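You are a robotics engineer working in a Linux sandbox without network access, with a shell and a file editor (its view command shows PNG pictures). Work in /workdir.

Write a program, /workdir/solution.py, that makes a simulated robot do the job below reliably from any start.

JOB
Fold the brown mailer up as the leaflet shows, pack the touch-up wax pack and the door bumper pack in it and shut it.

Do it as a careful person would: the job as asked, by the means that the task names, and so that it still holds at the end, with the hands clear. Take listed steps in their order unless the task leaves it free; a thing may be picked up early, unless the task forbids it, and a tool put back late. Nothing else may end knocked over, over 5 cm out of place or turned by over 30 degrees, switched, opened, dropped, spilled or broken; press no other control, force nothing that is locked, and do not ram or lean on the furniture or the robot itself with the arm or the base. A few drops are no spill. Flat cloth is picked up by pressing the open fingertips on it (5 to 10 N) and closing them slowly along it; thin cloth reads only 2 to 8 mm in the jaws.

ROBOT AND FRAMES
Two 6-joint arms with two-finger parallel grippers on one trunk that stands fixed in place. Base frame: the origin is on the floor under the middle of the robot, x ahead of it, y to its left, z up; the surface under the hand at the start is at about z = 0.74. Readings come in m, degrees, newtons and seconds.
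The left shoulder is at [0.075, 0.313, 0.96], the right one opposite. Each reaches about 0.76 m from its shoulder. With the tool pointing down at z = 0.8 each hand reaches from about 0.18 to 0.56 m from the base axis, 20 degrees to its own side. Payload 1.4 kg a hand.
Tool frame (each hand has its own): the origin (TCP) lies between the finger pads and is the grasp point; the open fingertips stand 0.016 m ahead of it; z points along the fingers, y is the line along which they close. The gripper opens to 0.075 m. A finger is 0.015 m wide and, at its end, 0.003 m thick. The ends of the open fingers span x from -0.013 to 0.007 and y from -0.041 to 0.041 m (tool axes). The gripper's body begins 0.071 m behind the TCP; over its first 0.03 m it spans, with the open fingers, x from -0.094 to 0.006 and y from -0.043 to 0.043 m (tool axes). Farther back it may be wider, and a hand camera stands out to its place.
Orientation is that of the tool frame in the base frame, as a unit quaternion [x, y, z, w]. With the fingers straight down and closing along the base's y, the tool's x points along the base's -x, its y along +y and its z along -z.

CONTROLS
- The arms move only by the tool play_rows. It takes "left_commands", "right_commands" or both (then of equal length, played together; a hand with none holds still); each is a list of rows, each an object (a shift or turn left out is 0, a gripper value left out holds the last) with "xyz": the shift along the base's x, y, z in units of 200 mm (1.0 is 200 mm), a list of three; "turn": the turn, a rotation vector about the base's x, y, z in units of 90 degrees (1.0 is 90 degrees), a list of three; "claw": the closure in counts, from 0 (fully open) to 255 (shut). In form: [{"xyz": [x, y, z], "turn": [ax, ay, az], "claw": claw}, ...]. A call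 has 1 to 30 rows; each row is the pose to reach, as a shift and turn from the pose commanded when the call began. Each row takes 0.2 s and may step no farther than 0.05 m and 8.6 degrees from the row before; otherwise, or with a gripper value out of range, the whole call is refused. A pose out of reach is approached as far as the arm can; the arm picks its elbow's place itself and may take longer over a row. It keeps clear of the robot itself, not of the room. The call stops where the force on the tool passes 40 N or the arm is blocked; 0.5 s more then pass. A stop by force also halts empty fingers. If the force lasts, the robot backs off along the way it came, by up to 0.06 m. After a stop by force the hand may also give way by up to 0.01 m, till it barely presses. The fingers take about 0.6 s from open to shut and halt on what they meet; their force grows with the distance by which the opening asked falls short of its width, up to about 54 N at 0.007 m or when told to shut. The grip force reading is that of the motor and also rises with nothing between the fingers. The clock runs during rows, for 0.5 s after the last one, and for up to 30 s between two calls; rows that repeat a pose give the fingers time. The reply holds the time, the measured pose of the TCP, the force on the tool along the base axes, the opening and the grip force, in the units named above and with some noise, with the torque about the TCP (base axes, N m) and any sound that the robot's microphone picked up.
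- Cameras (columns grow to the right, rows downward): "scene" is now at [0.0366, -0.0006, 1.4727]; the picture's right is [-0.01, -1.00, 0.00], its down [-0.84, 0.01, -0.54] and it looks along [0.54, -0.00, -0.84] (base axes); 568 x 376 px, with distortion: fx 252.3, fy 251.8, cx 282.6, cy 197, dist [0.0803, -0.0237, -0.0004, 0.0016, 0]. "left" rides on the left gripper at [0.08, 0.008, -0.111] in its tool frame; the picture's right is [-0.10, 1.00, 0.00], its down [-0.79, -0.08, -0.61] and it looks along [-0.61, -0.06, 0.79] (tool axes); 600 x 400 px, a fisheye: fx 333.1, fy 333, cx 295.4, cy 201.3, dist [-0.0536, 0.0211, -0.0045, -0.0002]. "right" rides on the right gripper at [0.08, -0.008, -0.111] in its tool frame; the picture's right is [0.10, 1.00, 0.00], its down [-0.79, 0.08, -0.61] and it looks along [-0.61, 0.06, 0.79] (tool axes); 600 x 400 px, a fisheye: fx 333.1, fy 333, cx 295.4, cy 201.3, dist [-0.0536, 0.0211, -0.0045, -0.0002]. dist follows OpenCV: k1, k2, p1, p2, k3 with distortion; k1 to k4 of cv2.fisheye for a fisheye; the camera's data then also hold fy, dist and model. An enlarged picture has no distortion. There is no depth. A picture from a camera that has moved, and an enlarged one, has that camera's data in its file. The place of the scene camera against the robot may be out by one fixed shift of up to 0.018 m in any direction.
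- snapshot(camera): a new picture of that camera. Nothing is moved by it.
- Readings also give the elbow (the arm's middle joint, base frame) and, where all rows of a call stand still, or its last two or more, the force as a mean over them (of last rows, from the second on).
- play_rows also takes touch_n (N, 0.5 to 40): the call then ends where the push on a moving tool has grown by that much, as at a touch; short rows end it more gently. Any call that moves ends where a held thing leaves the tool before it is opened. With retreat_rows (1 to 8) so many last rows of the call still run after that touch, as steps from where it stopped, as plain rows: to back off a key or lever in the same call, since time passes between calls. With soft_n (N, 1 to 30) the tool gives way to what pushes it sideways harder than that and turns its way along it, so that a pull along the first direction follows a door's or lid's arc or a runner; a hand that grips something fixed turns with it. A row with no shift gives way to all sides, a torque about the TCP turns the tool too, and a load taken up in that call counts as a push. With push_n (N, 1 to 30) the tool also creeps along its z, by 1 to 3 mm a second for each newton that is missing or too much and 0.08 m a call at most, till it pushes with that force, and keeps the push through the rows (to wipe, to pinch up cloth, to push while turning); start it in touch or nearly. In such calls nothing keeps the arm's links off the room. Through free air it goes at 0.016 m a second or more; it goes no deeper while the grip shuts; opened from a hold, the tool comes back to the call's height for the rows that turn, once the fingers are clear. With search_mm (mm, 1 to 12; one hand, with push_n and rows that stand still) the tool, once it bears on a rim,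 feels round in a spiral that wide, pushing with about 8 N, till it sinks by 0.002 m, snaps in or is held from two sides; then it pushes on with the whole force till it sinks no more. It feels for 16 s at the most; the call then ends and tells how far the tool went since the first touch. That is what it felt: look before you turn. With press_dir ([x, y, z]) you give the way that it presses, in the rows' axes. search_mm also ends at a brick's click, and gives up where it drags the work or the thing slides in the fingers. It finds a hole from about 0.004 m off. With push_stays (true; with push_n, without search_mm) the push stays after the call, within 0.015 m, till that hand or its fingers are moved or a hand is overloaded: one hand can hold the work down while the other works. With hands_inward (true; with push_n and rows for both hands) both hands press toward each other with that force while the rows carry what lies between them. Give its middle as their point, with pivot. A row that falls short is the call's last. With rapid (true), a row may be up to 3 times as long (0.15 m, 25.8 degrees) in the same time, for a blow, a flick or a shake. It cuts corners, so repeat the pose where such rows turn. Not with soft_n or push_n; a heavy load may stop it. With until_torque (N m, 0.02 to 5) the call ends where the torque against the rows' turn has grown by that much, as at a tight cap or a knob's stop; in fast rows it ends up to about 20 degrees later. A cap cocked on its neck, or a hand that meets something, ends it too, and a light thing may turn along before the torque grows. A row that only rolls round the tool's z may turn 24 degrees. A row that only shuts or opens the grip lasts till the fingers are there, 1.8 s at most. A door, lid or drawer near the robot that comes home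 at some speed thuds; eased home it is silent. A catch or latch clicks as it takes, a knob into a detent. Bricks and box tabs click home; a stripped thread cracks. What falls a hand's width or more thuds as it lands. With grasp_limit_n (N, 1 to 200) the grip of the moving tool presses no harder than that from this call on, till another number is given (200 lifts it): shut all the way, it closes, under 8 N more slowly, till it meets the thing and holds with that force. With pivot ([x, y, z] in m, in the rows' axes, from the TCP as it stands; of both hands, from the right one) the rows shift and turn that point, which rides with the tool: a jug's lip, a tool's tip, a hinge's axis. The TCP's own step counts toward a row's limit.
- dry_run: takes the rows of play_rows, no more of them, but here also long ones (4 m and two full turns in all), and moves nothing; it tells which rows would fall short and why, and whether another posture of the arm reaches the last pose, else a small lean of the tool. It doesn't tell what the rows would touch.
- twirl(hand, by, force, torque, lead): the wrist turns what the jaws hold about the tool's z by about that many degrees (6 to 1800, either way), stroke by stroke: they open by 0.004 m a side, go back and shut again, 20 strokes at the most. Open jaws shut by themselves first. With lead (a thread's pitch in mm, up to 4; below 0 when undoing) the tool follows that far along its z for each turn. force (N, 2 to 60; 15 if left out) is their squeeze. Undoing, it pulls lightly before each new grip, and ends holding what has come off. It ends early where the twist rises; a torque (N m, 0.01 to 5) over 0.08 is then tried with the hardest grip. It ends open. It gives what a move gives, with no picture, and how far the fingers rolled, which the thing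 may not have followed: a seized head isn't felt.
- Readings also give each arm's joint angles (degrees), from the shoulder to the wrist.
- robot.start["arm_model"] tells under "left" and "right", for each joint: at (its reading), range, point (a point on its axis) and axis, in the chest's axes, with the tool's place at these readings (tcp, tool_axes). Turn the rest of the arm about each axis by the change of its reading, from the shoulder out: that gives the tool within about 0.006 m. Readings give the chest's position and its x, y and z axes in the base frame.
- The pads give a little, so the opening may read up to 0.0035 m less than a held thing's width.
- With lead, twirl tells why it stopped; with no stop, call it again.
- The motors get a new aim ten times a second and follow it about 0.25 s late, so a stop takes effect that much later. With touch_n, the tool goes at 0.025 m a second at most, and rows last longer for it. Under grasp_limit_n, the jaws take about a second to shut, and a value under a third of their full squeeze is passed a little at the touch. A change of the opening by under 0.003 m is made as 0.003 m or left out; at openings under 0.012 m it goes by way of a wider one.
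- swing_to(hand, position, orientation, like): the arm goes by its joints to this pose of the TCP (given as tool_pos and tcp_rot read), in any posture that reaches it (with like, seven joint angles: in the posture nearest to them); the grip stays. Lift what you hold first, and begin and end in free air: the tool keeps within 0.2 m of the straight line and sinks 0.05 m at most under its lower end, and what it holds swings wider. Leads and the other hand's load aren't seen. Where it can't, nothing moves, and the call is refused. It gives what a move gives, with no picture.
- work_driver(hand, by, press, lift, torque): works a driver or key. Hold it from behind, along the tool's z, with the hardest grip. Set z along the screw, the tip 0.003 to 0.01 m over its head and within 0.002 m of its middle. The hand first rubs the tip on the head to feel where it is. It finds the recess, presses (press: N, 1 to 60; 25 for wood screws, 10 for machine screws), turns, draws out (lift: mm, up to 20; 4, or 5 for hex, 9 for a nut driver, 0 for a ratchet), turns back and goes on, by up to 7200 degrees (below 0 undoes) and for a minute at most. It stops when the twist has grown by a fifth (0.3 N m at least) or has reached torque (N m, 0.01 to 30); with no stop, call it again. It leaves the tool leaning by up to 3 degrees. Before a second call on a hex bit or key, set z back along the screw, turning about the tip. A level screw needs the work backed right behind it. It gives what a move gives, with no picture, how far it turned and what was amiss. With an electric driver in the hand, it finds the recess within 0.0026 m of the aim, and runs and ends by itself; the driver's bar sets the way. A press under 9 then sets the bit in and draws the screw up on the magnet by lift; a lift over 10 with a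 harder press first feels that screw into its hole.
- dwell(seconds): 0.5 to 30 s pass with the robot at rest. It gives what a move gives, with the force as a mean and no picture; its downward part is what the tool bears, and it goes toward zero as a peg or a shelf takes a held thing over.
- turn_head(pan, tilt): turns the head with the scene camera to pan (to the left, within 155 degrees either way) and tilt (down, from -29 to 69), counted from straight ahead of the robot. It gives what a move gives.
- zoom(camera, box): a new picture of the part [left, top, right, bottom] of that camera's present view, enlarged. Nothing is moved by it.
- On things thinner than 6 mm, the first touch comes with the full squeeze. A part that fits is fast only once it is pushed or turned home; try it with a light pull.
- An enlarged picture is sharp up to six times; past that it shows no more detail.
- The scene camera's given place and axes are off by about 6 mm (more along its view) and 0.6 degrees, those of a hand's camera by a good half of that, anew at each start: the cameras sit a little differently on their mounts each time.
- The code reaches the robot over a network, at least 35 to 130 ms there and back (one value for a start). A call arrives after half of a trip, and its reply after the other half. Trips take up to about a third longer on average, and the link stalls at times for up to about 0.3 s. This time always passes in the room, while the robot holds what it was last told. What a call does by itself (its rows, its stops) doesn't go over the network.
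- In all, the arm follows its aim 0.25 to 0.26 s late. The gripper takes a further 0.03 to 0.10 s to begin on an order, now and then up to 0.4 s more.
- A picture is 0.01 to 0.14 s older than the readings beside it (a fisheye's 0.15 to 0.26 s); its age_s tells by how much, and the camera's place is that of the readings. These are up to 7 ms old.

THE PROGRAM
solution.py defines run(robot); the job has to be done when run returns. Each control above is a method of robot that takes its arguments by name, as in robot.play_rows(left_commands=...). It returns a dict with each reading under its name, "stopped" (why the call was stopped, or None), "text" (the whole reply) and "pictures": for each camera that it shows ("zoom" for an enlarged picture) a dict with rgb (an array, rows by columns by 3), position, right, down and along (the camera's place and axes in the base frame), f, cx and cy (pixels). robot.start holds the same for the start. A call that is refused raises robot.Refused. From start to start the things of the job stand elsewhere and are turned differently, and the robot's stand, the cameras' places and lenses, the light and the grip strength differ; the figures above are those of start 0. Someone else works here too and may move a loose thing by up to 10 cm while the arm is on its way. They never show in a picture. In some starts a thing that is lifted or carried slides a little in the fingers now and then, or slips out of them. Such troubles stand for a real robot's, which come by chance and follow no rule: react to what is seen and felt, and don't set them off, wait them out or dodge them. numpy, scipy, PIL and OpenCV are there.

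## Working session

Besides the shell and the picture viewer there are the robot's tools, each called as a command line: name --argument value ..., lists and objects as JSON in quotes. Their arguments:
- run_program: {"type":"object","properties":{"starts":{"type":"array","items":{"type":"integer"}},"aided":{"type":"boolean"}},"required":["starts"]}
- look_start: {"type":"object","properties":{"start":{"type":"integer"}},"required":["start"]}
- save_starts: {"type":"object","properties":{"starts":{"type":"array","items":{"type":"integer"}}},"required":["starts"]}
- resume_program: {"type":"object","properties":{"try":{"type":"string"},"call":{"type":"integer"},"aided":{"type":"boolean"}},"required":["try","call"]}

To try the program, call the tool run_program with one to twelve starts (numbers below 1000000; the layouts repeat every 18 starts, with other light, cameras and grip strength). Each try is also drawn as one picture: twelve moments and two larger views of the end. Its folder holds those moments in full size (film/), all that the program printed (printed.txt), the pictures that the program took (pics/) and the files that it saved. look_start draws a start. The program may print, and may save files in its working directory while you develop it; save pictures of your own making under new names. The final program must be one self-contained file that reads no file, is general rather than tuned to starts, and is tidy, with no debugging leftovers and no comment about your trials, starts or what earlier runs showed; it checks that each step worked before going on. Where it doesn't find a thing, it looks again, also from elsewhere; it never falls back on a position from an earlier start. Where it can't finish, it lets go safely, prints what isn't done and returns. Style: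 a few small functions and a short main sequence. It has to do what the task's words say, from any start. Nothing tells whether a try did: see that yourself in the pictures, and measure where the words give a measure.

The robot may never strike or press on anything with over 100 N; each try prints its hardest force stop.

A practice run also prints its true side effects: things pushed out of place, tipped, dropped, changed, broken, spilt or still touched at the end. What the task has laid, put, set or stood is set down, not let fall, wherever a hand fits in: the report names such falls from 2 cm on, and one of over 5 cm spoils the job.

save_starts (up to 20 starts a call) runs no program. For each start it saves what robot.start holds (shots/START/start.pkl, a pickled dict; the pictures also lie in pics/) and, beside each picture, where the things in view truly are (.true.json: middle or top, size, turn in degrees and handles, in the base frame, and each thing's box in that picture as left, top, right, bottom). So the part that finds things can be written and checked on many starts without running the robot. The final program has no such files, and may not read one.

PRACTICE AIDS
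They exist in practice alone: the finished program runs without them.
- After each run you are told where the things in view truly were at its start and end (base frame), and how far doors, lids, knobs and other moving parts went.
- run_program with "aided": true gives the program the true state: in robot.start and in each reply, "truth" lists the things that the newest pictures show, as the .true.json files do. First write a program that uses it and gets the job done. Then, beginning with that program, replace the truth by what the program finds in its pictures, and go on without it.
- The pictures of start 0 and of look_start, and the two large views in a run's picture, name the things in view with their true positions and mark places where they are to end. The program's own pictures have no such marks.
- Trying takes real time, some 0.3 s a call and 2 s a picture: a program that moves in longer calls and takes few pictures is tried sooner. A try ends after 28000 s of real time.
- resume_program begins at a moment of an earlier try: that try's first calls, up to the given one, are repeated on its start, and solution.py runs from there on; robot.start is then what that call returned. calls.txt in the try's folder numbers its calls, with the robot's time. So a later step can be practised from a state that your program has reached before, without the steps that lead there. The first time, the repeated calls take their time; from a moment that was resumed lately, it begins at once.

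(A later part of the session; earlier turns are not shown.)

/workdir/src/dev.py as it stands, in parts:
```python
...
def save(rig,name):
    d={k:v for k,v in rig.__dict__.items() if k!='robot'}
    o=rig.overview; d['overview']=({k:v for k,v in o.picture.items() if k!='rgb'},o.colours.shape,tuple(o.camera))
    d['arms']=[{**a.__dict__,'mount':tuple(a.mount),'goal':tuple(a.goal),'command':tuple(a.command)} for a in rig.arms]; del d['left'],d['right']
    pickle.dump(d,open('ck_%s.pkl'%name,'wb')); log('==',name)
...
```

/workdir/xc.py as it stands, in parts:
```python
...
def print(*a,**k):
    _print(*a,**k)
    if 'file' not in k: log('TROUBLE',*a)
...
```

run_program --starts '[108,109,110,111,112,113,114,115,116,117,118,119]'

```text
start 108: the program ran to its end; ended at 1061 s after 459 calls; force stops 0; side effects: none; picture: runs/148_start108/film.png
truly, at the start (base frame, m): brown mailer middle [0.442, 0.086, 0.741], turned -133.0 degrees; touch-up wax pack middle [0.494, 0.355, 0.749], turned 70.0 degrees; brown mailer inside top [0.445, 0.084, 0.743], turned -133.0 degrees; door bumper pack middle [0.508, -0.324, 0.749], turned -72.0 degrees; brown mailer left front ear middle [0.458, 0.229, 0.741], turned to -0.0 degrees (shut 90.0, open 0.0); cabinet hinge carton middle [0.42, 0.83, 0.832], turned 180.0 degrees; brown mailer right inner wall middle [0.308, -0.055, 0.741], turned to 0.0 degrees (shut 90.0, open 0.0); brown mailer right lid wing middle [0.497, -0.11, 0.741], turned to 0.0 degrees (shut 90.0, open 0.0)
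truly, at the end (base frame, m): touch-up wax pack middle [0.376, 0.017, 0.752], turned -78.0 degrees; brown mailer left wall top middle [0.35, 0.094, 0.804], turned to 91.4 degrees (shut 90.0, open 0.0); brown mailer left outer wall middle [0.349, 0.097, 0.773], turned to 89.6 degrees (shut 90.0, open 0.0); brown mailer left inner wall middle [0.351, 0.09, 0.773], turned to 88.0 degrees (shut 90.0, open 0.0); brown mailer left lid wing middle [0.353, 0.086, 0.779], turned to 89.8 degrees (shut 90.0, open 0.0); brown mailer right wall top middle [0.391, -0.082, 0.805], turned to 84.5 degrees (shut 90.0, open 0.0); brown mailer right outer wall middle [0.392, -0.085, 0.773], turned to 89.6 degrees (shut 90.0, open 0.0); brown mailer right inner wall middle [0.391, -0.078, 0.774], turned to 94.8 degrees (shut 90.0, open 0.0); brown mailer right lid wing middle [0.391, -0.074, 0.779], turned to 89.1 degrees (shut 90.0, open 0.0)
truly, parts that move: brown mailer left front ear turns from 90 (shut) to 0 (open) degrees: -0 at the start, -10.9 to 148.3 on the way, 89.5 at the end; brown mailer right inner wall turns from 90 (shut) to 0 (open) degrees: 0 at the start, 0 to 110.4 on the way, 94.8 at the end; brown mailer right lid wing turns from 90 (shut) to 0 (open) degrees: 0 at the start, -0.9 to 150.5 on the way, 89.1 at the end; brown mailer front wall turns from 90 (shut) to 0 (open) degrees: 0 at the start, 0 to 140.2 on the way, 89.4 at the end; brown mailer left outer wall turns from 90 (shut) to 0 (open) degrees: -0 at the start, -0 to 90.4 on the way, 89.6 at the end; brown mailer left wall top turns from 90 (shut) to 0 (open) degrees: 0 at the start, -0.1 to 98.7 on the way, 91.4 at the end; brown mailer left inner wall turns from 90 (shut) to 0 (open) degrees: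 0 at the start, 0 to 108.4 on the way, 88 at the end; brown mailer right front ear turns from 90 (shut) to 0 (open) degrees: -0 at the start, -10.9 to 146 on the way, 89.5 at the end
The mailer is folded, packed and shut.

start 109: the program ran to its end; ended at 1094 s after 474 calls; force stops 0; side effects: none; picture: runs/148_start109/film.png
truly, at the start (base frame, m): brown mailer middle [0.37, 0.027, 0.741], turned -140.0 degrees; touch-up wax pack middle [0.478, 0.242, 0.749], turned 40.0 degrees; brown mailer inside top [0.373, 0.024, 0.743], turned -140.0 degrees; door bumper pack middle [0.482, -0.433, 0.749], turned 128.0 degrees; brown mailer left front ear middle [0.403, 0.167, 0.741], turned to -0.0 degrees (shut 90.0, open 0.0); brown mailer front wall middle [0.314, 0.094, 0.741], turned to 0.0 degrees (shut 90.0, open 0.0); brown mailer right lid wing middle [0.401, -0.175, 0.741], turned to 0.0 degrees (shut 90.0, open 0.0); brown mailer left outer wall middle [0.466, 0.107, 0.741], turned to -0.0 degrees (shut 90.0, open 0.0); brown mailer right back ear middle [0.337, -0.113, 0.741], turned to 0.0 degrees (shut 90.0, open 0.0); brown mailer left wall top middle [0.493, 0.129, 0.741], turned to 0.0 degrees (shut 90.0, open 0.0); brown mailer left inner wall middle [0.519, 0.151, 0.741], turned to 0.0 degrees (shut 90.0, open 0.0); brown mailer right wall top middle [0.247, -0.075, 0.741], turned to 0.0 degrees (shut 90.0, open 0.0); brown mailer right inner wall middle [0.221, -0.097, 0.741], turned to 0.0 degrees (shut 90.0, open 0.0); brown mailer right outer wall middle [0.274, -0.053, 0.741], turned to -0.0 degrees (shut 90.0, open 0.0); brown mailer lid middle [0.481, -0.107, 0.741], turned to -0.0 degrees (shut 90.0, open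 0.0); brown mailer back wall middle [0.426, -0.041, 0.741], turned to -0.0 degrees (shut 90.0, open 0.0)
truly, at the end (base frame, m): brown mailer middle [0.367, 0.004, 0.741], turned -77.0 degrees; touch-up wax pack middle [0.373, 0.012, 0.752], turned -78.0 degrees; brown mailer left wall top middle [0.347, 0.092, 0.805], turned to 80.0 degrees (shut 90.0, open 0.0); brown mailer left outer wall middle [0.347, 0.095, 0.773], turned to 89.6 degrees (shut 90.0, open 0.0); brown mailer left inner wall middle [0.348, 0.088, 0.775], turned to 99.2 degrees (shut 90.0, open 0.0); brown mailer left lid wing middle [0.351, 0.083, 0.779], turned to 91.4 degrees (shut 90.0, open 0.0); brown mailer right wall top middle [0.387, -0.084, 0.805], turned to 87.3 degrees (shut 90.0, open 0.0); black bar pull middle [0.531, 0.7, 0.825], turned -95.0 degrees; cabinet hinge carton middle [0.37, 0.78, 0.832], turned 180.0 degrees; brown mailer right outer wall middle [0.388, -0.087, 0.773], turned to 89.6 degrees (shut 90.0, open 0.0); brown mailer right inner wall middle [0.387, -0.08, 0.774], turned to 92.0 degrees (shut 90.0, open 0.0); brown mailer right lid wing middle [0.387, -0.076, 0.779], turned to 89.1 degrees (shut 90.0, open 0.0); brown mailer right back ear middle [0.418, -0.077, 0.771], turned to 89.5 degrees (shut 90.0, open 0.0)
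truly, parts that move: brown mailer left front ear turns from 90 (shut) to 0 (open) degrees: -0 at the start, -11.5 to 147.6 on the way, 89.5 at the end; brown mailer front wall turns from 90 (shut) to 0 (open) degrees: 0 at the start, 0 to 140.4 on the way, 89.4 at the end; brown mailer right lid wing turns from 90 (shut) to 0 (open) degrees: 0 at the start, -1.1 to 149.6 on the way, 89.1 at the end; brown mailer left outer wall turns from 90 (shut) to 0 (open) degrees: -0 at the start, -0.4 to 90.4 on the way, 89.6 at the end; brown mailer right back ear turns from 90 (shut) to 0 (open) degrees: 0 at the start, -4.7 to 145.7 on the way, 89.5 at the end; brown mailer left wall top turns from 90 (shut) to 0 (open) degrees: 0 at the start, -0.1 to 99 on the way, 80 at the end; brown mailer left inner wall turns from 90 (shut) to 0 (open) degrees: 0 at the start, 0 to 109.3 on the way, 99.2 at the end; brown mailer right wall top turns from 90 (shut) to 0 (open) degrees: 0 at the start, -0.1 to 98.1 on the way, 87.3 at the end
The mailer is folded, packed and shut.

start 110: the program ran to its end; ended at 1073 s after 479 calls; force stops 0; side effects: none; picture: runs/148_start110/film.png
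truly, at the start (base frame, m): brown mailer middle [0.396, 0.117, 0.741], turned -86.0 degrees; touch-up wax pack middle [0.554, 0.34, 0.749], turned -168.0 degrees; brown mailer inside top [0.4, 0.117, 0.743], turned -86.0 degrees; door bumper pack middle [0.527, -0.211, 0.749], turned 29.0 degrees; brown mailer left inner wall middle [0.383, 0.31, 0.741], turned to 0.0 degrees (shut 90.0, open 0.0); brown mailer left wall top middle [0.385, 0.276, 0.741], turned to 0.0 degrees (shut 90.0, open 0.0); brown mailer left front ear middle [0.302, 0.226, 0.741], turned to -0.0 degrees (shut 90.0, open 0.0); brown mailer left outer wall middle [0.388, 0.241, 0.741], turned to -0.0 degrees (shut 90.0, open 0.0); cabinet hinge carton middle [0.42, 0.93, 0.832], turned 180.0 degrees; black bar pull middle [0.581, 0.85, 0.825], turned -95.0 degrees; brown mailer left back ear middle [0.475, 0.237, 0.741], turned to 0.0 degrees (shut 90.0, open 0.0); brown mailer right inner wall middle [0.408, -0.077, 0.741], turned to 0.0 degrees (shut 90.0, open 0.0)
truly, at the end (base frame, m): brown mailer middle [0.362, -0.003, 0.741], turned -79.0 degrees; touch-up wax pack middle [0.369, 0.005, 0.752], turned 101.0 degrees; brown mailer left wall top middle [0.345, 0.086, 0.805], turned to 90.0 degrees (shut 90.0, open 0.0); brown mailer left outer wall middle [0.344, 0.089, 0.773], turned to 89.6 degrees (shut 90.0, open 0.0); brown mailer left inner wall middle [0.346, 0.082, 0.774], turned to 89.3 degrees (shut 90.0, open 0.0); brown mailer left lid wing middle [0.348, 0.078, 0.779], turned to 91.0 degrees (shut 90.0, open 0.0); brown mailer right wall top middle [0.38, -0.091, 0.805], turned to 84.0 degrees (shut 90.0, open 0.0); brown mailer right outer wall middle [0.38,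 -0.094, 0.773], turned to 89.6 degrees (shut 90.0, open 0.0); brown mailer right inner wall middle [0.379, -0.087, 0.774], turned to 95.3 degrees (shut 90.0, open 0.0); brown mailer right lid wing middle [0.379, -0.083, 0.779], turned to 89.1 degrees (shut 90.0, open 0.0)
truly, parts that move: brown mailer left inner wall turns from 90 (shut) to 0 (open) degrees: 0 at the start, -1 to 99.3 on the way, 89.3 at the end; brown mailer left wall top turns from 90 (shut) to 0 (open) degrees: 0 at the start, -0.1 to 99.4 on the way, 90 at the end; brown mailer left front ear turns from 90 (shut) to 0 (open) degrees: -0 at the start, -7.1 to 151 on the way, 89.5 at the end; brown mailer left outer wall turns from 90 (shut) to 0 (open) degrees: -0 at the start, -0.1 to 90.4 on the way, 89.6 at the end; brown mailer left back ear turns from 90 (shut) to 0 (open) degrees: 0 at the start, -8.2 to 147.3 on the way, 89.5 at the end; brown mailer right inner wall turns from 90 (shut) to 0 (open) degrees: 0 at the start, 0 to 105.1 on the way, 95.3 at the end; brown mailer front wall turns from 90 (shut) to 0 (open) degrees: 0 at the start, 0 to 138.3 on the way, 89.4 at the end; brown mailer left lid wing turns from 90 (shut) to 0 (open) degrees: 0 at the start, 0 to 153.6 on the way, 91 at the end
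stow_pack: the touch-up wax pack is not in the fingers
The mailer is folded, packed and shut.

start 111: the program ran to its end; ended at 1063 s after 471 calls; force stops 0; side effects: none; picture: runs/148_start111/film.png
truly, at the start (base frame, m): brown mailer middle [0.319, -0.107, 0.741], turned -87.0 degrees; touch-up wax pack middle [0.411, 0.267, 0.749], turned -139.0 degrees; brown mailer inside top [0.323, -0.107, 0.743], turned -87.0 degrees; door bumper pack middle [0.466, -0.354, 0.749], turned -143.0 degrees; brown mailer left inner wall middle [0.31, 0.087, 0.741], turned to 0.0 degrees (shut 90.0, open 0.0); brown mailer left wall top middle [0.311, 0.053, 0.741], turned to 0.0 degrees (shut 90.0, open 0.0); brown mailer left outer wall middle [0.313, 0.018, 0.741], turned to -0.0 degrees (shut 90.0, open 0.0); brown mailer left back ear middle [0.4, 0.012, 0.741], turned to 0.0 degrees (shut 90.0, open 0.0); brown mailer left front ear middle [0.227, 0.004, 0.741], turned to -0.0 degrees (shut 90.0, open 0.0); brown mailer left lid wing middle [0.488, 0.006, 0.741], turned to 0.0 degrees (shut 90.0, open 0.0); brown mailer back wall middle [0.407, -0.103, 0.741], turned to -0.0 degrees (shut 90.0, open 0.0); brown mailer front wall middle [0.231, -0.111, 0.741], turned to 0.0 degrees (shut 90.0, open 0.0); brown mailer right inner wall middle [0.328, -0.301, 0.741], turned to 0.0 degrees (shut 90.0, open 0.0); brown mailer lid middle [0.493, -0.099, 0.741], turned to -0.0 degrees (shut 90.0, open 0.0); brown mailer right wall top middle [0.326, -0.267, 0.741], turned to 0.0 degrees (shut 90.0, open 0.0); brown mailer right front ear middle [0.238, -0.226, 0.741], turned to -0.0 degrees (shut 90.0, open 0.0)
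truly, at the end (base frame, m): brown mailer middle [0.376, -0.01, 0.741], turned -79.0 degrees; touch-up wax pack middle [0.381, 0.001, 0.752], turned 99.0 degrees; door bumper pack middle [0.393, -0.016, 0.77], turned -81.0 degrees; black bar pull middle [0.481, 0.7, 0.825], turned -95.0 degrees; brown mailer left wall top middle [0.358, 0.079, 0.805], turned to 80.6 degrees (shut 90.0, open 0.0); brown mailer left outer wall middle [0.357, 0.082, 0.773], turned to 89.6 degrees (shut 90.0, open 0.0); brown mailer left inner wall middle [0.359, 0.075, 0.775], turned to 98.7 degrees (shut 90.0, open 0.0); brown mailer right wall top middle [0.394, -0.098, 0.805], turned to 81.6 degrees (shut 90.0, open 0.0); brown mailer left lid wing middle [0.361, 0.071, 0.779], turned to 90.8 degrees (shut 90.0, open 0.0); cabinet hinge carton middle [0.32, 0.78, 0.832], turned 180.0 degrees; brown mailer right outer wall middle [0.394, -0.101, 0.773], turned to 89.6 degrees (shut 90.0, open 0.0); brown mailer right inner wall middle [0.393, -0.094, 0.775], turned to 97.6 degrees (shut 90.0, open 0.0); brown mailer right lid wing middle [0.393, -0.09, 0.779], turned to 90.8 degrees (shut 90.0, open 0.0); brown mailer right back ear middle [0.424, -0.092, 0.771], turned to 89.5 degrees (shut 90.0, open 0.0)
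truly, parts that move: brown mailer left inner wall turns from 90 (shut) to 0 (open) degrees: 0 at the start, 0 to 103.9 on the way, 98.7 at the end; brown mailer left wall top turns from 90 (shut) to 0 (open) degrees: 0 at the start, -0.1 to 99.1 on the way, 80.6 at the end; brown mailer left outer wall turns from 90 (shut) to 0 (open) degrees: -0 at the start, -0 to 90.4 on the way, 89.6 at the end; brown mailer left back ear turns from 90 (shut) to 0 (open) degrees: 0 at the start, -8.5 to 148 on the way, 89.5 at the end; brown mailer left front ear turns from 90 (shut) to 0 (open) degrees: -0 at the start, -10.4 to 148.4 on the way, 89.5 at the end; brown mailer left lid wing turns from 90 (shut) to 0 (open) degrees: 0 at the start, 0 to 153.4 on the way, 90.8 at the end; brown mailer back wall turns from 90 (shut) to 0 (open) degrees: -0 at the start, -0 to 140.3 on the way, 90.9 at the end; brown mailer front wall turns from 90 (shut) to 0 (open) degrees: 0 at the start, 0 to 139.9 on the way, 89.4 at the end
The mailer is folded, packed and shut.

start 112: the program ran to its end; ended at 1047 s after 463 calls; force stops 0; side effects: none; picture: runs/148_start112/film.png
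truly, at the start (base frame, m): brown mailer middle [0.346, 0.018, 0.741], turned -85.0 degrees; touch-up wax pack middle [0.447, 0.283, 0.749], turned -163.0 degrees; brown mailer inside top [0.35, 0.018, 0.743], turned -85.0 degrees; door bumper pack middle [0.393, -0.366, 0.749], turned 134.0 degrees; brown mailer right front ear middle [0.27, -0.104, 0.741], turned to -0.0 degrees (shut 90.0, open 0.0); brown mailer right outer wall middle [0.357, -0.106, 0.741], turned to -0.0 degrees (shut 90.0, open 0.0); brown mailer front wall middle [0.259, 0.011, 0.741], turned to 0.0 degrees (shut 90.0, open 0.0); brown mailer right wall top middle [0.36, -0.141, 0.741], turned to 0.0 degrees (shut 90.0, open 0.0); brown mailer right inner wall middle [0.363, -0.175, 0.741], turned to 0.0 degrees (shut 90.0, open 0.0); brown mailer right back ear middle [0.442, -0.089, 0.741], turned to 0.0 degrees (shut 90.0, open 0.0); brown mailer back wall middle [0.434, 0.026, 0.741], turned to -0.0 degrees (shut 90.0, open 0.0); brown mailer left front ear middle [0.25, 0.125, 0.741], turned to -0.0 degrees (shut 90.0, open 0.0); black bar pull middle [0.481, 0.7, 0.825], turned -95.0 degrees; cabinet hinge carton middle [0.32, 0.78, 0.832], turned 180.0 degrees; brown mailer left inner wall middle [0.33, 0.212, 0.741], turned to 0.0 degrees (shut 90.0, open 0.0); brown mailer left outer wall middle [0.336, 0.143, 0.741], turned to -0.0 degrees (shut 90.0, open 0.0)
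truly, at the end (base frame, m): brown mailer middle [0.361, 0.015, 0.741], turned -77.0 degrees; touch-up wax pack middle [0.364, 0.021, 0.752], turned 104.0 degrees; brown mailer left wall top middle [0.34, 0.102, 0.805], turned to 80.8 degrees (shut 90.0, open 0.0); black bar pull middle [0.481, 0.7, 0.825], turned -95.0 degrees; brown mailer left outer wall middle [0.339, 0.105, 0.773], turned to 89.6 degrees (shut 90.0, open 0.0); brown mailer left inner wall middle [0.341, 0.099, 0.775], turned to 98.5 degrees (shut 90.0, open 0.0); cabinet hinge carton middle [0.32, 0.78, 0.832], turned 180.0 degrees; brown mailer left lid wing middle [0.343, 0.095, 0.779], turned to 89.1 degrees (shut 90.0, open 0.0); brown mailer right wall top middle [0.382, -0.073, 0.805], turned to 80.0 degrees (shut 90.0, open 0.0); brown mailer right outer wall middle [0.383, -0.076, 0.773], turned to 89.6 degrees (shut 90.0, open 0.0); brown mailer right inner wall middle [0.381, -0.069, 0.775], turned to 99.2 degrees (shut 90.0, open 0.0); brown mailer right lid wing middle [0.381, -0.065, 0.779], turned to 90.0 degrees (shut 90.0, open 0.0); brown mailer right back ear middle [0.412, -0.066, 0.771], turned to 89.5 degrees (shut 90.0, open 0.0)
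truly, parts that move: brown mailer right front ear turns from 90 (shut) to 0 (open) degrees: -0 at the start, -12.8 to 147.8 on the way, 89.5 at the end; brown mailer right outer wall turns from 90 (shut) to 0 (open) degrees: -0 at the start, -1.2 to 97 on the way, 89.6 at the end; brown mailer front wall turns from 90 (shut) to 0 (open) degrees: 0 at the start, 0 to 141.1 on the way, 89.4 at the end; brown mailer right wall top turns from 90 (shut) to 0 (open) degrees: 0 at the start, -0.1 to 80.2 on the way, 80 at the end; brown mailer right inner wall turns from 90 (shut) to 0 (open) degrees: 0 at the start, 0 to 113.7 on the way, 99.2 at the end; brown mailer right back ear turns from 90 (shut) to 0 (open) degrees: 0 at the start, -3.8 to 146.5 on the way, 89.5 at the end; brown mailer back wall turns from 90 (shut) to 0 (open) degrees: -0 at the start, -0 to 137.3 on the way, 90.9 at the end; brown mailer left front ear turns from 90 (shut) to 0 (open) degrees: -0 at the start, -12.8 to 147.9 on the way, 89.5 at the end
The mailer is folded, packed and shut.

start 113: the program ran to its end; ended at 1220 s after 521 calls; force stops 2, the hardest at 77 N; side effects: none; picture: runs/148_start113/film.png
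truly, at the start (base frame, m): brown mailer middle [0.371, 0.11, 0.741], turned -70.0 degrees; touch-up wax pack middle [0.443, 0.44, 0.749], turned -108.0 degrees; brown mailer inside top [0.375, 0.111, 0.743], turned -70.0 degrees; door bumper pack middle [0.47, -0.278, 0.749], turned -66.0 degrees; brown mailer left inner wall middle [0.304, 0.292, 0.741], turned to 0.0 degrees (shut 90.0, open 0.0); brown mailer left wall top middle [0.316, 0.26, 0.741], turned to 0.0 degrees (shut 90.0, open 0.0); brown mailer left outer wall middle [0.328, 0.227, 0.741], turned to -0.0 degrees (shut 90.0, open 0.0); brown mailer left front ear middle [0.25, 0.188, 0.741], turned to -0.0 degrees (shut 90.0, open 0.0); brown mailer left back ear middle [0.412, 0.248, 0.741], turned to 0.0 degrees (shut 90.0, open 0.0); brown mailer right inner wall middle [0.438, -0.072, 0.741], turned to 0.0 degrees (shut 90.0, open 0.0); brown mailer left lid wing middle [0.498, 0.269, 0.741], turned to 0.0 degrees (shut 90.0, open 0.0); brown mailer right front ear middle [0.33, -0.028, 0.741], turned to -0.0 degrees (shut 90.0, open 0.0); brown mailer right wall top middle [0.427, -0.04, 0.741], turned to 0.0 degrees (shut 90.0, open 0.0)
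truly, at the end (base frame, m): touch-up wax pack middle [0.371, 0.02, 0.752], turned 103.0 degrees; brown mailer left wall top middle [0.347, 0.098, 0.804], turned to 91.3 degrees (shut 90.0, open 0.0); brown mailer left outer wall middle [0.346, 0.102, 0.773], turned to 89.6 degrees (shut 90.0, open 0.0); brown mailer left inner wall middle [0.348, 0.095, 0.773], turned to 88.1 degrees (shut 90.0, open 0.0); brown mailer left lid wing middle [0.35, 0.09, 0.779], turned to 91.8 degrees (shut 90.0, open 0.0); brown mailer right wall top middle [0.388, -0.077, 0.805], turned to 81.1 degrees (shut 90.0, open 0.0); brown mailer right outer wall middle [0.388, -0.081, 0.773], turned to 89.6 degrees (shut 90.0, open 0.0); brown mailer right inner wall middle [0.387, -0.074, 0.775], turned to 98.2 degrees (shut 90.0, open 0.0); brown mailer right lid wing middle [0.387, -0.069, 0.779], turned to 89.1 degrees (shut 90.0, open 0.0)
truly, parts that move: brown mailer left inner wall turns from 90 (shut) to 0 (open) degrees: 0 at the start, 0 to 107.2 on the way, 88.1 at the end; brown mailer left wall top turns from 90 (shut) to 0 (open) degrees: 0 at the start, -0.2 to 99 on the way, 91.3 at the end; brown mailer left outer wall turns from 90 (shut) to 0 (open) degrees: -0 at the start, -0.4 to 90.4 on the way, 89.6 at the end; brown mailer left front ear turns from 90 (shut) to 0 (open) degrees: -0 at the start, -7 to 147.3 on the way, 89.5 at the end; brown mailer left back ear turns from 90 (shut) to 0 (open) degrees: 0 at the start, -4.3 to 147 on the way, 89.5 at the end; brown mailer right inner wall turns from 90 (shut) to 0 (open) degrees: 0 at the start, 0 to 111.9 on the way, 98.2 at the end; brown mailer left lid wing turns from 90 (shut) to 0 (open) degrees: 0 at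 the start, 0 to 155 on the way, 91.8 at the end; brown mailer right front ear turns from 90 (shut) to 0 (open) degrees: -0 at the start, -7 to 147.6 on the way, 89.5 at the end
The mailer is folded, packed and shut.

start 114: the program ran to its end; ended at 1099 s after 489 calls; force stops 0; side effects: none; picture: runs/148_start114/film.png
truly, at the start (base frame, m): brown mailer middle [0.307, -0.071, 0.741], turned -114.0 degrees; touch-up wax pack middle [0.434, 0.258, 0.749], turned -87.0 degrees; brown mailer inside top [0.311, -0.073, 0.743], turned -114.0 degrees; door bumper pack middle [0.446, -0.473, 0.749], turned -2.0 degrees; brown mailer right back ear middle [0.339, -0.212, 0.741], turned to 0.0 degrees (shut 90.0, open 0.0); brown mailer right outer wall middle [0.256, -0.185, 0.741], turned to -0.0 degrees (shut 90.0, open 0.0); brown mailer right wall top middle [0.241, -0.217, 0.741], turned to 0.0 degrees (shut 90.0, open 0.0); brown mailer right inner wall middle [0.227, -0.248, 0.741], turned to 0.0 degrees (shut 90.0, open 0.0); brown mailer right lid wing middle [0.423, -0.24, 0.741], turned to 0.0 degrees (shut 90.0, open 0.0); brown mailer back wall middle [0.388, -0.108, 0.741], turned to -0.0 degrees (shut 90.0, open 0.0); brown mailer right front ear middle [0.181, -0.14, 0.741], turned to -0.0 degrees (shut 90.0, open 0.0); brown mailer lid middle [0.466, -0.144, 0.741], turned to -0.0 degrees (shut 90.0, open 0.0); black bar pull middle [0.481, 0.65, 0.825], turned -95.0 degrees; brown mailer front wall middle [0.228, -0.035, 0.741], turned to 0.0 degrees (shut 90.0, open 0.0); brown mailer tuck flap middle [0.542, -0.178, 0.741], turned to -0.0 degrees (shut 90.0, open 0.0); cabinet hinge carton middle [0.32, 0.73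, 0.832], turned 180.0 degrees
truly, at the end (base frame, m): brown mailer middle [0.368, 0.005, 0.741], turned -77.0 degrees; touch-up wax pack middle [0.373, 0.012, 0.752], turned -78.0 degrees; black bar pull middle [0.481, 0.65, 0.825], turned -95.0 degrees; cabinet hinge carton middle [0.32, 0.73, 0.832], turned 180.0 degrees; brown mailer left wall top middle [0.347, 0.093, 0.804], turned to 92.1 degrees (shut 90.0, open 0.0); brown mailer left outer wall middle [0.346, 0.096, 0.773], turned to 89.6 degrees (shut 90.0, open 0.0); brown mailer left inner wall middle [0.348, 0.089, 0.773], turned to 87.3 degrees (shut 90.0, open 0.0); brown mailer left lid wing middle [0.35, 0.085, 0.779], turned to 89.8 degrees (shut 90.0, open 0.0); brown mailer right wall top middle [0.388, -0.083, 0.804], turned to 92.7 degrees (shut 90.0, open 0.0); brown mailer right outer wall middle [0.389, -0.086, 0.773], turned to 89.6 degrees (shut 90.0, open 0.0); brown mailer right inner wall middle [0.388, -0.079, 0.773], turned to 86.7 degrees (shut 90.0, open 0.0); brown mailer right lid wing middle [0.388, -0.074, 0.779], turned to 91.3 degrees (shut 90.0, open 0.0); brown mailer right back ear middle [0.419, -0.076, 0.771], turned to 89.5 degrees (shut 90.0, open 0.0)
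truly, parts that move: brown mailer right back ear turns from 90 (shut) to 0 (open) degrees: 0 at the start, -4.7 to 146 on the way, 89.5 at the end; brown mailer right outer wall turns from 90 (shut) to 0 (open) degrees: -0 at the start, -0 to 97.4 on the way, 89.6 at the end; brown mailer right wall top turns from 90 (shut) to 0 (open) degrees: 0 at the start, -0.1 to 98.5 on the way, 92.7 at the end; brown mailer right inner wall turns from 90 (shut) to 0 (open) degrees: 0 at the start, 0 to 110.4 on the way, 86.7 at the end; brown mailer right lid wing turns from 90 (shut) to 0 (open) degrees: 0 at the start, -0.8 to 154.2 on the way, 91.3 at the end; brown mailer back wall turns from 90 (shut) to 0 (open) degrees: -0 at the start, -0 to 137.9 on the way, 90.9 at the end; brown mailer right front ear turns from 90 (shut) to 0 (open) degrees: -0 at the start, -5.8 to 147.7 on the way, 89.5 at the end; brown mailer lid turns from 90 (shut) to 0 (open) degrees: -0 at the start, -2.3 to 91.5 on the way, 91.5 at the end
clear_pack: the touch-up wax pack is not in the fingers
The mailer is folded, packed and shut.

start 115: the program ran to its end; ended at 1060 s after 465 calls; force stops 0; side effects: none; picture: runs/148_start115/film.png
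truly, at the start (base frame, m): brown mailer middle [0.441, 0.05, 0.741], turned -98.0 degrees; touch-up wax pack middle [0.524, 0.394, 0.749], turned 113.0 degrees; brown mailer inside top [0.445, 0.049, 0.743], turned -98.0 degrees; door bumper pack middle [0.547, -0.296, 0.749], turned -129.0 degrees; brown mailer right front ear middle [0.339, -0.052, 0.741], turned to -0.0 degrees (shut 90.0, open 0.0); brown mailer right wall top middle [0.419, -0.109, 0.741], turned to 0.0 degrees (shut 90.0, open 0.0); brown mailer right outer wall middle [0.424, -0.074, 0.741], turned to -0.0 degrees (shut 90.0, open 0.0); brown mailer right inner wall middle [0.414, -0.143, 0.741], turned to 0.0 degrees (shut 90.0, open 0.0); brown mailer front wall middle [0.354, 0.062, 0.741], turned to 0.0 degrees (shut 90.0, open 0.0); brown mailer right back ear middle [0.511, -0.076, 0.741], turned to 0.0 degrees (shut 90.0, open 0.0); brown mailer back wall middle [0.528, 0.038, 0.741], turned to -0.0 degrees (shut 90.0, open 0.0); brown mailer left front ear middle [0.37, 0.175, 0.741], turned to -0.0 degrees (shut 90.0, open 0.0); brown mailer right lid wing middle [0.6, -0.078, 0.741], turned to 0.0 degrees (shut 90.0, open 0.0); brown mailer left outer wall middle [0.458, 0.174, 0.741], turned to -0.0 degrees (shut 90.0, open 0.0); brown mailer lid middle [0.614, 0.026, 0.741], turned to -0.0 degrees (shut 90.0, open 0.0); brown mailer left back ear middle [0.542, 0.152, 0.741], turned to 0.0 degrees (shut 90.0, open 0.0)
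truly, at the end (base frame, m): brown mailer middle [0.357, 0.014, 0.741], turned -77.0 degrees; touch-up wax pack middle [0.361, 0.023, 0.752], turned 103.0 degrees; door bumper pack middle [0.372, 0.009, 0.77], turned -77.0 degrees; brown mailer left wall top middle [0.337, 0.102, 0.805], turned to 90.4 degrees (shut 90.0, open 0.0); brown mailer left outer wall middle [0.336, 0.105, 0.773], turned to 89.6 degrees (shut 90.0, open 0.0); brown mailer left inner wall middle [0.338, 0.098, 0.773], turned to 89.0 degrees (shut 90.0, open 0.0); brown mailer left lid wing middle [0.34, 0.094, 0.779], turned to 90.8 degrees (shut 90.0, open 0.0); brown mailer right wall top middle [0.377, -0.074, 0.805], turned to 80.9 degrees (shut 90.0, open 0.0); brown mailer right front ear middle [0.346, -0.081, 0.772], turned to 89.5 degrees (shut 90.0, open 0.0); brown mailer right outer wall middle [0.377, -0.078, 0.773], turned to 89.6 degrees (shut 90.0, open 0.0); brown mailer right inner wall middle [0.376, -0.071, 0.775], turned to 98.3 degrees (shut 90.0, open 0.0); brown mailer right lid wing middle [0.376, -0.067, 0.779], turned to 89.1 degrees (shut 90.0, open 0.0)
truly, parts that move: brown mailer right front ear turns from 90 (shut) to 0 (open) degrees: -0 at the start, -6 to 148.5 on the way, 89.5 at the end; brown mailer right wall top turns from 90 (shut) to 0 (open) degrees: 0 at the start, -0.1 to 81.1 on the way, 80.9 at the end; brown mailer right outer wall turns from 90 (shut) to 0 (open) degrees: -0 at the start, -0.1 to 95.9 on the way, 89.6 at the end; brown mailer right inner wall turns from 90 (shut) to 0 (open) degrees: 0 at the start, 0 to 107.2 on the way, 98.3 at the end; brown mailer front wall turns from 90 (shut) to 0 (open) degrees: 0 at the start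, 0 to 137.8 on the way, 89.4 at the end; brown mailer right back ear turns from 90 (shut) to 0 (open) degrees: 0 at the start, -8.1 to 143.9 on the way, 89.5 at the end; brown mailer back wall turns from 90 (shut) to 0 (open) degrees: -0 at the start, -0 to 140.1 on the way, 90.9 at the end; brown mailer left front ear turns from 90 (shut) to 0 (open) degrees: -0 at the start, -6 to 148 on the way, 89.5 at the end
The mailer is folded, packed and shut.

start 116: the program ran to its end; ended at 1080 s after 472 calls; force stops 0; side effects: none; picture: runs/148_start116/film.png
truly, at the start (base frame, m): brown mailer middle [0.453, -0.1, 0.741], turned -120.0 degrees; touch-up wax pack middle [0.571, 0.252, 0.749], turned -66.0 degrees; brown mailer inside top [0.457, -0.102, 0.743], turned -120.0 degrees; door bumper pack middle [0.568, -0.398, 0.749], turned -104.0 degrees; brown mailer right front ear middle [0.321, -0.157, 0.741], turned to -0.0 degrees (shut 90.0, open 0.0); brown mailer right outer wall middle [0.391, -0.208, 0.741], turned to -0.0 degrees (shut 90.0, open 0.0); brown mailer right wall top middle [0.374, -0.239, 0.741], turned to 0.0 degrees (shut 90.0, open 0.0); brown mailer right inner wall middle [0.357, -0.268, 0.741], turned to 0.0 degrees (shut 90.0, open 0.0); brown mailer front wall middle [0.377, -0.056, 0.741], turned to 0.0 degrees (shut 90.0, open 0.0); brown mailer right back ear middle [0.471, -0.243, 0.741], turned to 0.0 degrees (shut 90.0, open 0.0); brown mailer back wall middle [0.53, -0.144, 0.741], turned to -0.0 degrees (shut 90.0, open 0.0); brown mailer right lid wing middle [0.553, -0.278, 0.741], turned to 0.0 degrees (shut 90.0, open 0.0); brown mailer left front ear middle [0.436, 0.043, 0.741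], turned to -0.0 degrees (shut 90.0, open 0.0); brown mailer left outer wall middle [0.516, 0.008, 0.741], turned to -0.0 degrees (shut 90.0, open 0.0); brown mailer lid middle [0.605, -0.187, 0.741], turned to -0.0 degrees (shut 90.0, open 0.0); brown mailer left back ear middle [0.586, -0.043, 0.741], turned to 0.0 degrees (shut 90.0, open 0.0)
truly, at the end (base frame, m): brown mailer middle [0.369, 0.008, 0.741], turned -75.0 degrees; touch-up wax pack middle [0.372, 0.019, 0.752], turned -76.0 degrees; brown mailer left wall top middle [0.346, 0.096, 0.804], turned to 91.5 degrees (shut 90.0, open 0.0); brown mailer left outer wall middle [0.345, 0.099, 0.773], turned to 89.6 degrees (shut 90.0, open 0.0); brown mailer left inner wall middle [0.347, 0.092, 0.773], turned to 87.8 degrees (shut 90.0, open 0.0); brown mailer left lid wing middle [0.349, 0.088, 0.779], turned to 91.4 degrees (shut 90.0, open 0.0); brown mailer right wall top middle [0.391, -0.079, 0.805], turned to 80.5 degrees (shut 90.0, open 0.0); brown mailer right outer wall middle [0.392, -0.082, 0.773], turned to 89.6 degrees (shut 90.0, open 0.0); brown mailer right inner wall middle [0.39, -0.075, 0.775], turned to 98.7 degrees (shut 90.0, open 0.0); brown mailer right lid wing middle [0.39, -0.07, 0.779], turned to 90.5 degrees (shut 90.0, open 0.0); brown mailer right back ear middle [0.421, -0.071, 0.771], turned to 89.5 degrees (shut 90.0, open 0.0); cabinet hinge carton middle [0.47, 0.78, 0.832], turned 180.0 degrees
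truly, parts that move: brown mailer right front ear turns from 90 (shut) to 0 (open) degrees: -0 at the start, -12 to 146.2 on the way, 89.5 at the end; brown mailer right outer wall turns from 90 (shut) to 0 (open) degrees: -0 at the start, -0.1 to 94.7 on the way, 89.6 at the end; brown mailer right wall top turns from 90 (shut) to 0 (open) degrees: 0 at the start, -0.1 to 80.7 on the way, 80.5 at the end; brown mailer right inner wall turns from 90 (shut) to 0 (open) degrees: 0 at the start, 0 to 119.3 on the way, 98.7 at the end; brown mailer front wall turns from 90 (shut) to 0 (open) degrees: 0 at the start, 0 to 140.7 on the way, 89.4 at the end; brown mailer right back ear turns from 90 (shut) to 0 (open) degrees: 0 at the start, -3.4 to 144.1 on the way, 89.5 at the end; brown mailer back wall turns from 90 (shut) to 0 (open) degrees: -0 at the start, -0 to 137 on the way, 90.9 at the end; brown mailer right lid wing turns from 90 (shut) to 0 (open) degrees: 0 at the start, -0.7 to 152.9 on the way, 90.5 at the end
The mailer is folded, packed and shut.

start 117: the program ran to its end; ended at 1091 s after 481 calls; force stops 0; side effects: none; picture: runs/148_start117/film.png
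truly, at the start (base frame, m): brown mailer middle [0.27, 0.034, 0.741], turned -112.0 degrees; touch-up wax pack middle [0.375, 0.379, 0.749], turned -15.0 degrees; brown mailer inside top [0.274, 0.033, 0.743], turned -112.0 degrees; door bumper pack middle [0.352, -0.286, 0.749], turned 44.0 degrees; brown mailer left outer wall middle [0.318, 0.15, 0.741], turned to -0.0 degrees (shut 90.0, open 0.0); brown mailer left wall top middle [0.331, 0.182, 0.741], turned to 0.0 degrees (shut 90.0, open 0.0); brown mailer left front ear middle [0.234, 0.173, 0.741], turned to -0.0 degrees (shut 90.0, open 0.0); brown mailer left inner wall middle [0.344, 0.214, 0.741], turned to 0.0 degrees (shut 90.0, open 0.0); brown mailer right outer wall middle [0.223, -0.082, 0.741], turned to -0.0 degrees (shut 90.0, open 0.0); brown mailer right back ear middle [0.307, -0.105, 0.741], turned to 0.0 degrees (shut 90.0, open 0.0); brown mailer left back ear middle [0.394, 0.108, 0.741], turned to 0.0 degrees (shut 90.0, open 0.0); brown mailer right wall top middle [0.21, -0.114, 0.741], turned to 0.0 degrees (shut 90.0, open 0.0); brown mailer right inner wall middle [0.197, -0.146, 0.741], turned to 0.0 degrees (shut 90.0, open 0.0); brown mailer back wall middle [0.352, 0.001, 0.741], turned to -0.0 degrees (shut 90.0, open 0.0); brown mailer right front ear middle [0.147, -0.039, 0.741], turned to -0.0 degrees (shut 90.0, open 0.0); brown mailer front wall middle [0.189, 0.067, 0.741], turned to 0.0 degrees (shut 90.0, open 0.0)
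truly, at the end (base frame, m): brown mailer middle [0.367, -0.005, 0.741], turned -80.0 degrees; touch-up wax pack middle [0.371, 0.003, 0.752], turned -80.0 degrees; door bumper pack middle [0.382, -0.01, 0.77], turned 100.0 degrees; brown mailer left wall top middle [0.351, 0.084, 0.804], turned to 92.6 degrees (shut 90.0, open 0.0); brown mailer left outer wall middle [0.35, 0.087, 0.773], turned to 89.6 degrees (shut 90.0, open 0.0); brown mailer left inner wall middle [0.352, 0.08, 0.773], turned to 86.8 degrees (shut 90.0, open 0.0); brown mailer left lid wing middle [0.354, 0.076, 0.779], turned to 90.7 degrees (shut 90.0, open 0.0); brown mailer right wall top middle [0.383, -0.094, 0.805], turned to 81.8 degrees (shut 90.0, open 0.0); brown mailer right outer wall middle [0.383, -0.097, 0.773], turned to 89.6 degrees (shut 90.0, open 0.0); brown mailer right inner wall middle [0.382, -0.09, 0.774], turned to 97.5 degrees (shut 90.0, open 0.0); brown mailer right lid wing middle [0.382, -0.085, 0.779], turned to 92.0 degrees (shut 90.0, open 0.0); brown mailer right back ear middle [0.413, -0.088, 0.771], turned to 89.5 degrees (shut 90.0, open 0.0)
truly, parts that move: brown mailer left outer wall turns from 90 (shut) to 0 (open) degrees: -0 at the start, -0 to 90.4 on the way, 89.6 at the end; brown mailer left wall top turns from 90 (shut) to 0 (open) degrees: 0 at the start, -0.1 to 98.8 on the way, 92.6 at the end; brown mailer left front ear turns from 90 (shut) to 0 (open) degrees: -0 at the start, -8.5 to 147.7 on the way, 89.5 at the end; brown mailer left inner wall turns from 90 (shut) to 0 (open) degrees: 0 at the start, 0 to 105.5 on the way, 86.8 at the end; brown mailer right outer wall turns from 90 (shut) to 0 (open) degrees: -0 at the start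, -0.2 to 98.2 on the way, 89.6 at the end; brown mailer right back ear turns from 90 (shut) to 0 (open) degrees: 0 at the start, -5.9 to 144.5 on the way, 89.5 at the end; brown mailer left back ear turns from 90 (shut) to 0 (open) degrees: 0 at the start, -5.9 to 146.4 on the way, 89.5 at the end; brown mailer right wall top turns from 90 (shut) to 0 (open) degrees: 0 at the start, -0.1 to 99.3 on the way, 81.8 at the end
The mailer is folded, packed and shut.

start 118: the program ran to its end; ended at 1057 s after 462 calls; force stops 0; side effects: none; picture: runs/148_start118/film.png
truly, at the start (base frame, m): brown mailer middle [0.417, 0.057, 0.741], turned -63.0 degrees; touch-up wax pack middle [0.502, 0.408, 0.749], turned -34.0 degrees; brown mailer inside top [0.42, 0.059, 0.743], turned -63.0 degrees; door bumper pack middle [0.56, -0.247, 0.749], turned -110.0 degrees; brown mailer left front ear middle [0.287, 0.119, 0.741], turned to -0.0 degrees (shut 90.0, open 0.0); brown mailer left wall top middle [0.343, 0.199, 0.741], turned to 0.0 degrees (shut 90.0, open 0.0); brown mailer left inner wall middle [0.327, 0.229, 0.741], turned to 0.0 degrees (shut 90.0, open 0.0); brown mailer left outer wall middle [0.359, 0.168, 0.741], turned to -0.0 degrees (shut 90.0, open 0.0); brown mailer left back ear middle [0.441, 0.199, 0.741], turned to 0.0 degrees (shut 90.0, open 0.0); brown mailer front wall middle [0.339, 0.017, 0.741], turned to 0.0 degrees (shut 90.0, open 0.0); brown mailer back wall middle [0.495, 0.097, 0.741], turned to -0.0 degrees (shut 90.0, open 0.0); brown mailer left lid wing middle [0.523, 0.231, 0.741], turned to 0.0 degrees (shut 90.0, open 0.0); brown mailer right front ear middle [0.393, -0.085, 0.741], turned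 to -0.0 degrees (shut 90.0, open 0.0); brown mailer lid middle [0.571, 0.137, 0.741], turned to -0.0 degrees (shut 90.0, open 0.0); brown mailer right outer wall middle [0.474, -0.054, 0.741], turned to -0.0 degrees (shut 90.0, open 0.0); brown mailer right back ear middle [0.546, -0.005, 0.741], turned to 0.0 degrees (shut 90.0, open 0.0)
truly, at the end (base frame, m): brown mailer middle [0.353, 0.004, 0.741], turned -76.0 degrees; touch-up wax pack middle [0.357, 0.012, 0.752], turned -76.0 degrees; door bumper pack middle [0.369, -0.002, 0.77], turned -77.0 degrees; brown mailer left wall top middle [0.332, 0.092, 0.805], turned to 79.7 degrees (shut 90.0, open 0.0); brown mailer left outer wall middle [0.331, 0.095, 0.773], turned to 89.6 degrees (shut 90.0, open 0.0); brown mailer right wall top middle [0.374, -0.083, 0.804], turned to 92.6 degrees (shut 90.0, open 0.0); brown mailer right front ear middle [0.343, -0.091, 0.772], turned to 89.5 degrees (shut 90.0, open 0.0); brown mailer left inner wall middle [0.332, 0.088, 0.775], turned to 99.5 degrees (shut 90.0, open 0.0); brown mailer left front ear middle [0.301, 0.085, 0.772], turned to 89.5 degrees (shut 90.0, open 0.0); brown mailer left lid wing middle [0.335, 0.083, 0.779], turned to 92.8 degrees (shut 90.0, open 0.0); brown mailer right outer wall middle [0.375, -0.086, 0.773], turned to 89.6 degrees (shut 90.0, open 0.0); brown mailer right inner wall middle [0.373, -0.079, 0.773], turned to 86.8 degrees (shut 90.0, open 0.0); brown mailer right lid wing middle [0.374, -0.075, 0.779], turned to 89.0 degrees (shut 90.0, open 0.0); brown mailer right back ear middle [0.404, -0.076, 0.771], turned to 89.5 degrees (shut 90.0, open 0.0)
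truly, parts that move: brown mailer left front ear turns from 90 (shut) to 0 (open) degrees: -0 at the start, -11.3 to 148.9 on the way, 89.5 at the end; brown mailer left wall top turns from 90 (shut) to 0 (open) degrees: 0 at the start, -0.1 to 99.2 on the way, 79.7 at the end; brown mailer left inner wall turns from 90 (shut) to 0 (open) degrees: 0 at the start, 0 to 108.5 on the way, 99.5 at the end; brown mailer left outer wall turns from 90 (shut) to 0 (open) degrees: -0 at the start, -0.1 to 90.4 on the way, 89.6 at the end; brown mailer left back ear turns from 90 (shut) to 0 (open) degrees: 0 at the start, -7.9 to 144.4 on the way, 89.5 at the end; brown mailer front wall turns from 90 (shut) to 0 (open) degrees: 0 at the start, 0 to 140.4 on the way, 89.4 at the end; brown mailer back wall turns from 90 (shut) to 0 (open) degrees: -0 at the start, -0 to 140 on the way, 90.9 at the end; brown mailer left lid wing turns from 90 (shut) to 0 (open) degrees: 0 at the start, 0 to 156.6 on the way, 92.8 at the end
The mailer is folded, packed and shut.

start 119: the program ran to its end; ended at 1105 s after 503 calls; force stops 0; side effects: none; picture: runs/148_start119/film.png
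truly, at the start (base frame, m): brown mailer middle [0.404, -0.057, 0.741], turned -54.0 degrees; touch-up wax pack middle [0.473, 0.249, 0.749], turned 162.0 degrees; brown mailer inside top [0.407, -0.055, 0.743], turned -54.0 degrees; door bumper pack middle [0.513, -0.408, 0.749], turned 157.0 degrees; cabinet hinge carton middle [0.37, 0.73, 0.832], turned 180.0 degrees; black bar pull middle [0.531, 0.65, 0.825], turned -95.0 degrees; brown mailer left inner wall middle [0.289, 0.099, 0.741], turned to 0.0 degrees (shut 90.0, open 0.0); brown mailer right front ear middle [0.402, -0.201, 0.741], turned to -0.0 degrees (shut 90.0, open 0.0); brown mailer left lid wing middle [0.482, 0.131, 0.741], turned to 0.0 degrees (shut 90.0, open 0.0); brown mailer left wall top middle [0.309, 0.071, 0.741], turned to 0.0 degrees (shut 90.0, open 0.0); brown mailer left back ear middle [0.405, 0.087, 0.741], turned to 0.0 degrees (shut 90.0, open 0.0)
truly, at the end (base frame, m): brown mailer middle [0.372, 0.021, 0.741], turned -75.0 degrees; touch-up wax pack middle [0.376, 0.029, 0.752], turned 104.0 degrees; cabinet hinge carton middle [0.37, 0.73, 0.832], turned 180.0 degrees; black bar pull middle [0.531, 0.65, 0.825], turned -95.0 degrees; brown mailer left wall top middle [0.349, 0.108, 0.804], turned to 93.4 degrees (shut 90.0, open 0.0); brown mailer left outer wall middle [0.349, 0.112, 0.773], turned to 89.6 degrees (shut 90.0, open 0.0); brown mailer left inner wall middle [0.35, 0.105, 0.773], turned to 85.9 degrees (shut 90.0, open 0.0); brown mailer left lid wing middle [0.353, 0.1, 0.779], turned to 91.7 degrees (shut 90.0, open 0.0); brown mailer right wall top middle [0.395, -0.066, 0.804], turned to 91.4 degrees (shut 90.0, open 0.0); brown mailer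 right outer wall middle [0.395, -0.07, 0.773], turned to 89.6 degrees (shut 90.0, open 0.0); brown mailer right inner wall middle [0.394, -0.063, 0.773], turned to 88.0 degrees (shut 90.0, open 0.0); brown mailer right lid wing middle [0.394, -0.058, 0.779], turned to 91.2 degrees (shut 90.0, open 0.0); brown mailer right back ear middle [0.425, -0.058, 0.771], turned to 89.5 degrees (shut 90.0, open 0.0)
truly, parts that move: brown mailer left inner wall turns from 90 (shut) to 0 (open) degrees: 0 at the start, 0 to 108.9 on the way, 85.9 at the end; brown mailer right front ear turns from 90 (shut) to 0 (open) degrees: -0 at the start, -13.8 to 147.2 on the way, 89.5 at the end; brown mailer left lid wing turns from 90 (shut) to 0 (open) degrees: 0 at the start, 0 to 154.8 on the way, 91.7 at the end; brown mailer left wall top turns from 90 (shut) to 0 (open) degrees: 0 at the start, -0.1 to 99.4 on the way, 93.4 at the end; brown mailer left back ear turns from 90 (shut) to 0 (open) degrees: 0 at the start, -3.9 to 145.5 on the way, 89.5 at the end; brown mailer front wall turns from 90 (shut) to 0 (open) degrees: 0 at the start, 0 to 141.6 on the way, 89.4 at the end; brown mailer right inner wall turns from 90 (shut) to 0 (open) degrees: 0 at the start, 0 to 109.1 on the way, 88 at the end; brown mailer right wall top turns from 90 (shut) to 0 (open) degrees: 0 at the start, -0.1 to 98.9 on the way, 91.4 at the end
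stow_pack: the door bumper pack is not in the fingers
The mailer is folded, packed and shut.
```

```bash
cd /workdir && cmp core.py solution.py && cmp old/v148/core.py solution.py && echo same; for k in $(seq 108 119); do echo "$k: $(tr '\n' '|' < runs/148_start$k/printed.txt)"; done; ls runs/148_start113/film; python3 - <<'E'
from PIL import Image, ImageDraw
import glob
ims=[]
for k in range(108,120):
    f=sorted(glob.glob(f'runs/148_start{k}/film/*.png'))
    im=Image.open(f[-1]).convert('RGB'); print(k,f[-1],im.size)
    im=im.resize((480,int(480*im.height/im.width))); ImageDraw.Draw(im).text((5,5),str(k),fill=(255,0,0)); ims.append(im)
w,h=ims[0].size; M=Image.new('RGB',(w*4,h*3))
for i,im in enumerate(ims): M.paste(im,(i%4*w,i//4*h))
M.save('m148.png')
E
awk '{printf "%s:%s:%s ", $1,$2,substr($4,1,4)}' runs/148_start113/calls.txt | tr ' ' '\n' | grep -v ':play' | tr '\n' ' '
```

```text
same
108: The mailer is folded, packed and shut.|
109: The mailer is folded, packed and shut.|
110: stow_pack: the touch-up wax pack is not in the fingers|The mailer is folded, packed and shut.|
111: The mailer is folded, packed and shut.|
112: The mailer is folded, packed and shut.|
113: The mailer is folded, packed and shut.|
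114: clear_pack: the touch-up wax pack is not in the fingers|The mailer is folded, packed and shut.|
115: The mailer is folded, packed and shut.|
116: The mailer is folded, packed and shut.|
117: The mailer is folded, packed and shut.|
118: The mailer is folded, packed and shut.|
119: stow_pack: the door bumper pack is not in the fingers|The mailer is folded, packed and shut.|
00_0s.png
01_36s.png
02_74s.png
03_132s.png
04_194s.png
05_276s.png
06_395s.png
07_553s.png
08_727s.png
09_899s.png
10_1054s.png
11_1220s.png
108 runs/148_start108/film/11_1061s.png (640, 400)
109 runs/148_start109/film/11_1094s.png (640, 400)
110 runs/148_start110/film/11_1073s.png (640, 400)
111 runs/148_start111/film/11_1063s.png (640, 400)
112 runs/148_start112/film/11_1047s.png (640, 400)
113 runs/148_start113/film/11_1220s.png (640, 400)
114 runs/148_start114/film/11_1099s.png (640, 400)
115 runs/148_start115/film/11_1060s.png (640, 400)
116 runs/148_start116/film/11_1080s.png (640, 400)
117 runs/148_start117/film/11_1091s.png (640, 400)
118 runs/148_start118/film/11_1057s.png (640, 400)
119 runs/148_start119/film/11_1105s.png (640, 400)
2:2.2:swin 3:3.0:swin 4:4.2:turn 5:4.3:snap 6:4.5:zoom 7:8.2:zoom 9:11.2:snap 11:13.4:snap 13:15.0:snap 15:16.8:snap 17:18.6:snap 19:21.0:snap 21:23.1:snap 23:25.6:snap 25:29.5:snap 27:31.3:snap 30:38.5:snap 32:40.6:snap 34:42.1:snap 36:43.9:snap 38:45.6:snap 40:48.0:snap 42:49.9:snap 44:52.5:snap 46:56.2:snap 48:58.0:snap 51:67.5:zoom 52:67.7:zoom 53:67.8:zoom 54:68.0:zoom 55:68.1:zoom 56:68.2:zoom 58:71.6:snap 69:91.9:zoom 70:92.2:zoom 71:92.3:zoom 72:92.4:zoom 78:110.8:zoom 89:140.5:dwel 98:177.2:dwel 103:189.5:zoom 108:204.2:zoom 121:238.2:dwel 127:251.3:zoom 133:269.4:zoom 140:290.5:dwel 142:301.7:dwel 149:318.2:zoom 154:334.9:zoom 171:373.7:dwel 176:385.9:zoom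 190:418.1:dwel 203:445.5:dwel 208:457.6:zoom 222:488.7:dwel 235:516.4:dwel 240:528.3:zoom 251:557.1:dwel 259:579.0:dwel 264:590.0:zoom 289:657.9:swin 290:658.7:swin 291:658.8:zoom 298:677.2:zoom 321:731.8:zoom 332:760.3:dwel 341:782.9:dwel 346:793.9:zoom 367:847.7:swin 368:848.5:swin 369:848.6:zoom 376:866.9:zoom 398:920.9:zoom 405:939.6:zoom 406:940.1:zoom 407:940.3:zoom 409:943.8:snap 422:979.4:zoom 423:979.7:zoom 424:979.8:zoom 425:980.0:zoom 426:980.1:zoom 428:982.0:snap 441:1013.2:zoom 442:1013.5:zoom 457:1047.1:dwel 462:1059.2:zoom 477:1094.0:dwel 482:1106.1:zoom 489:1124.8:zoom 497:1156.4:dwel 502:1170.0:zoom 517:1210.1:dwel 521:1219.8:zoom 
```

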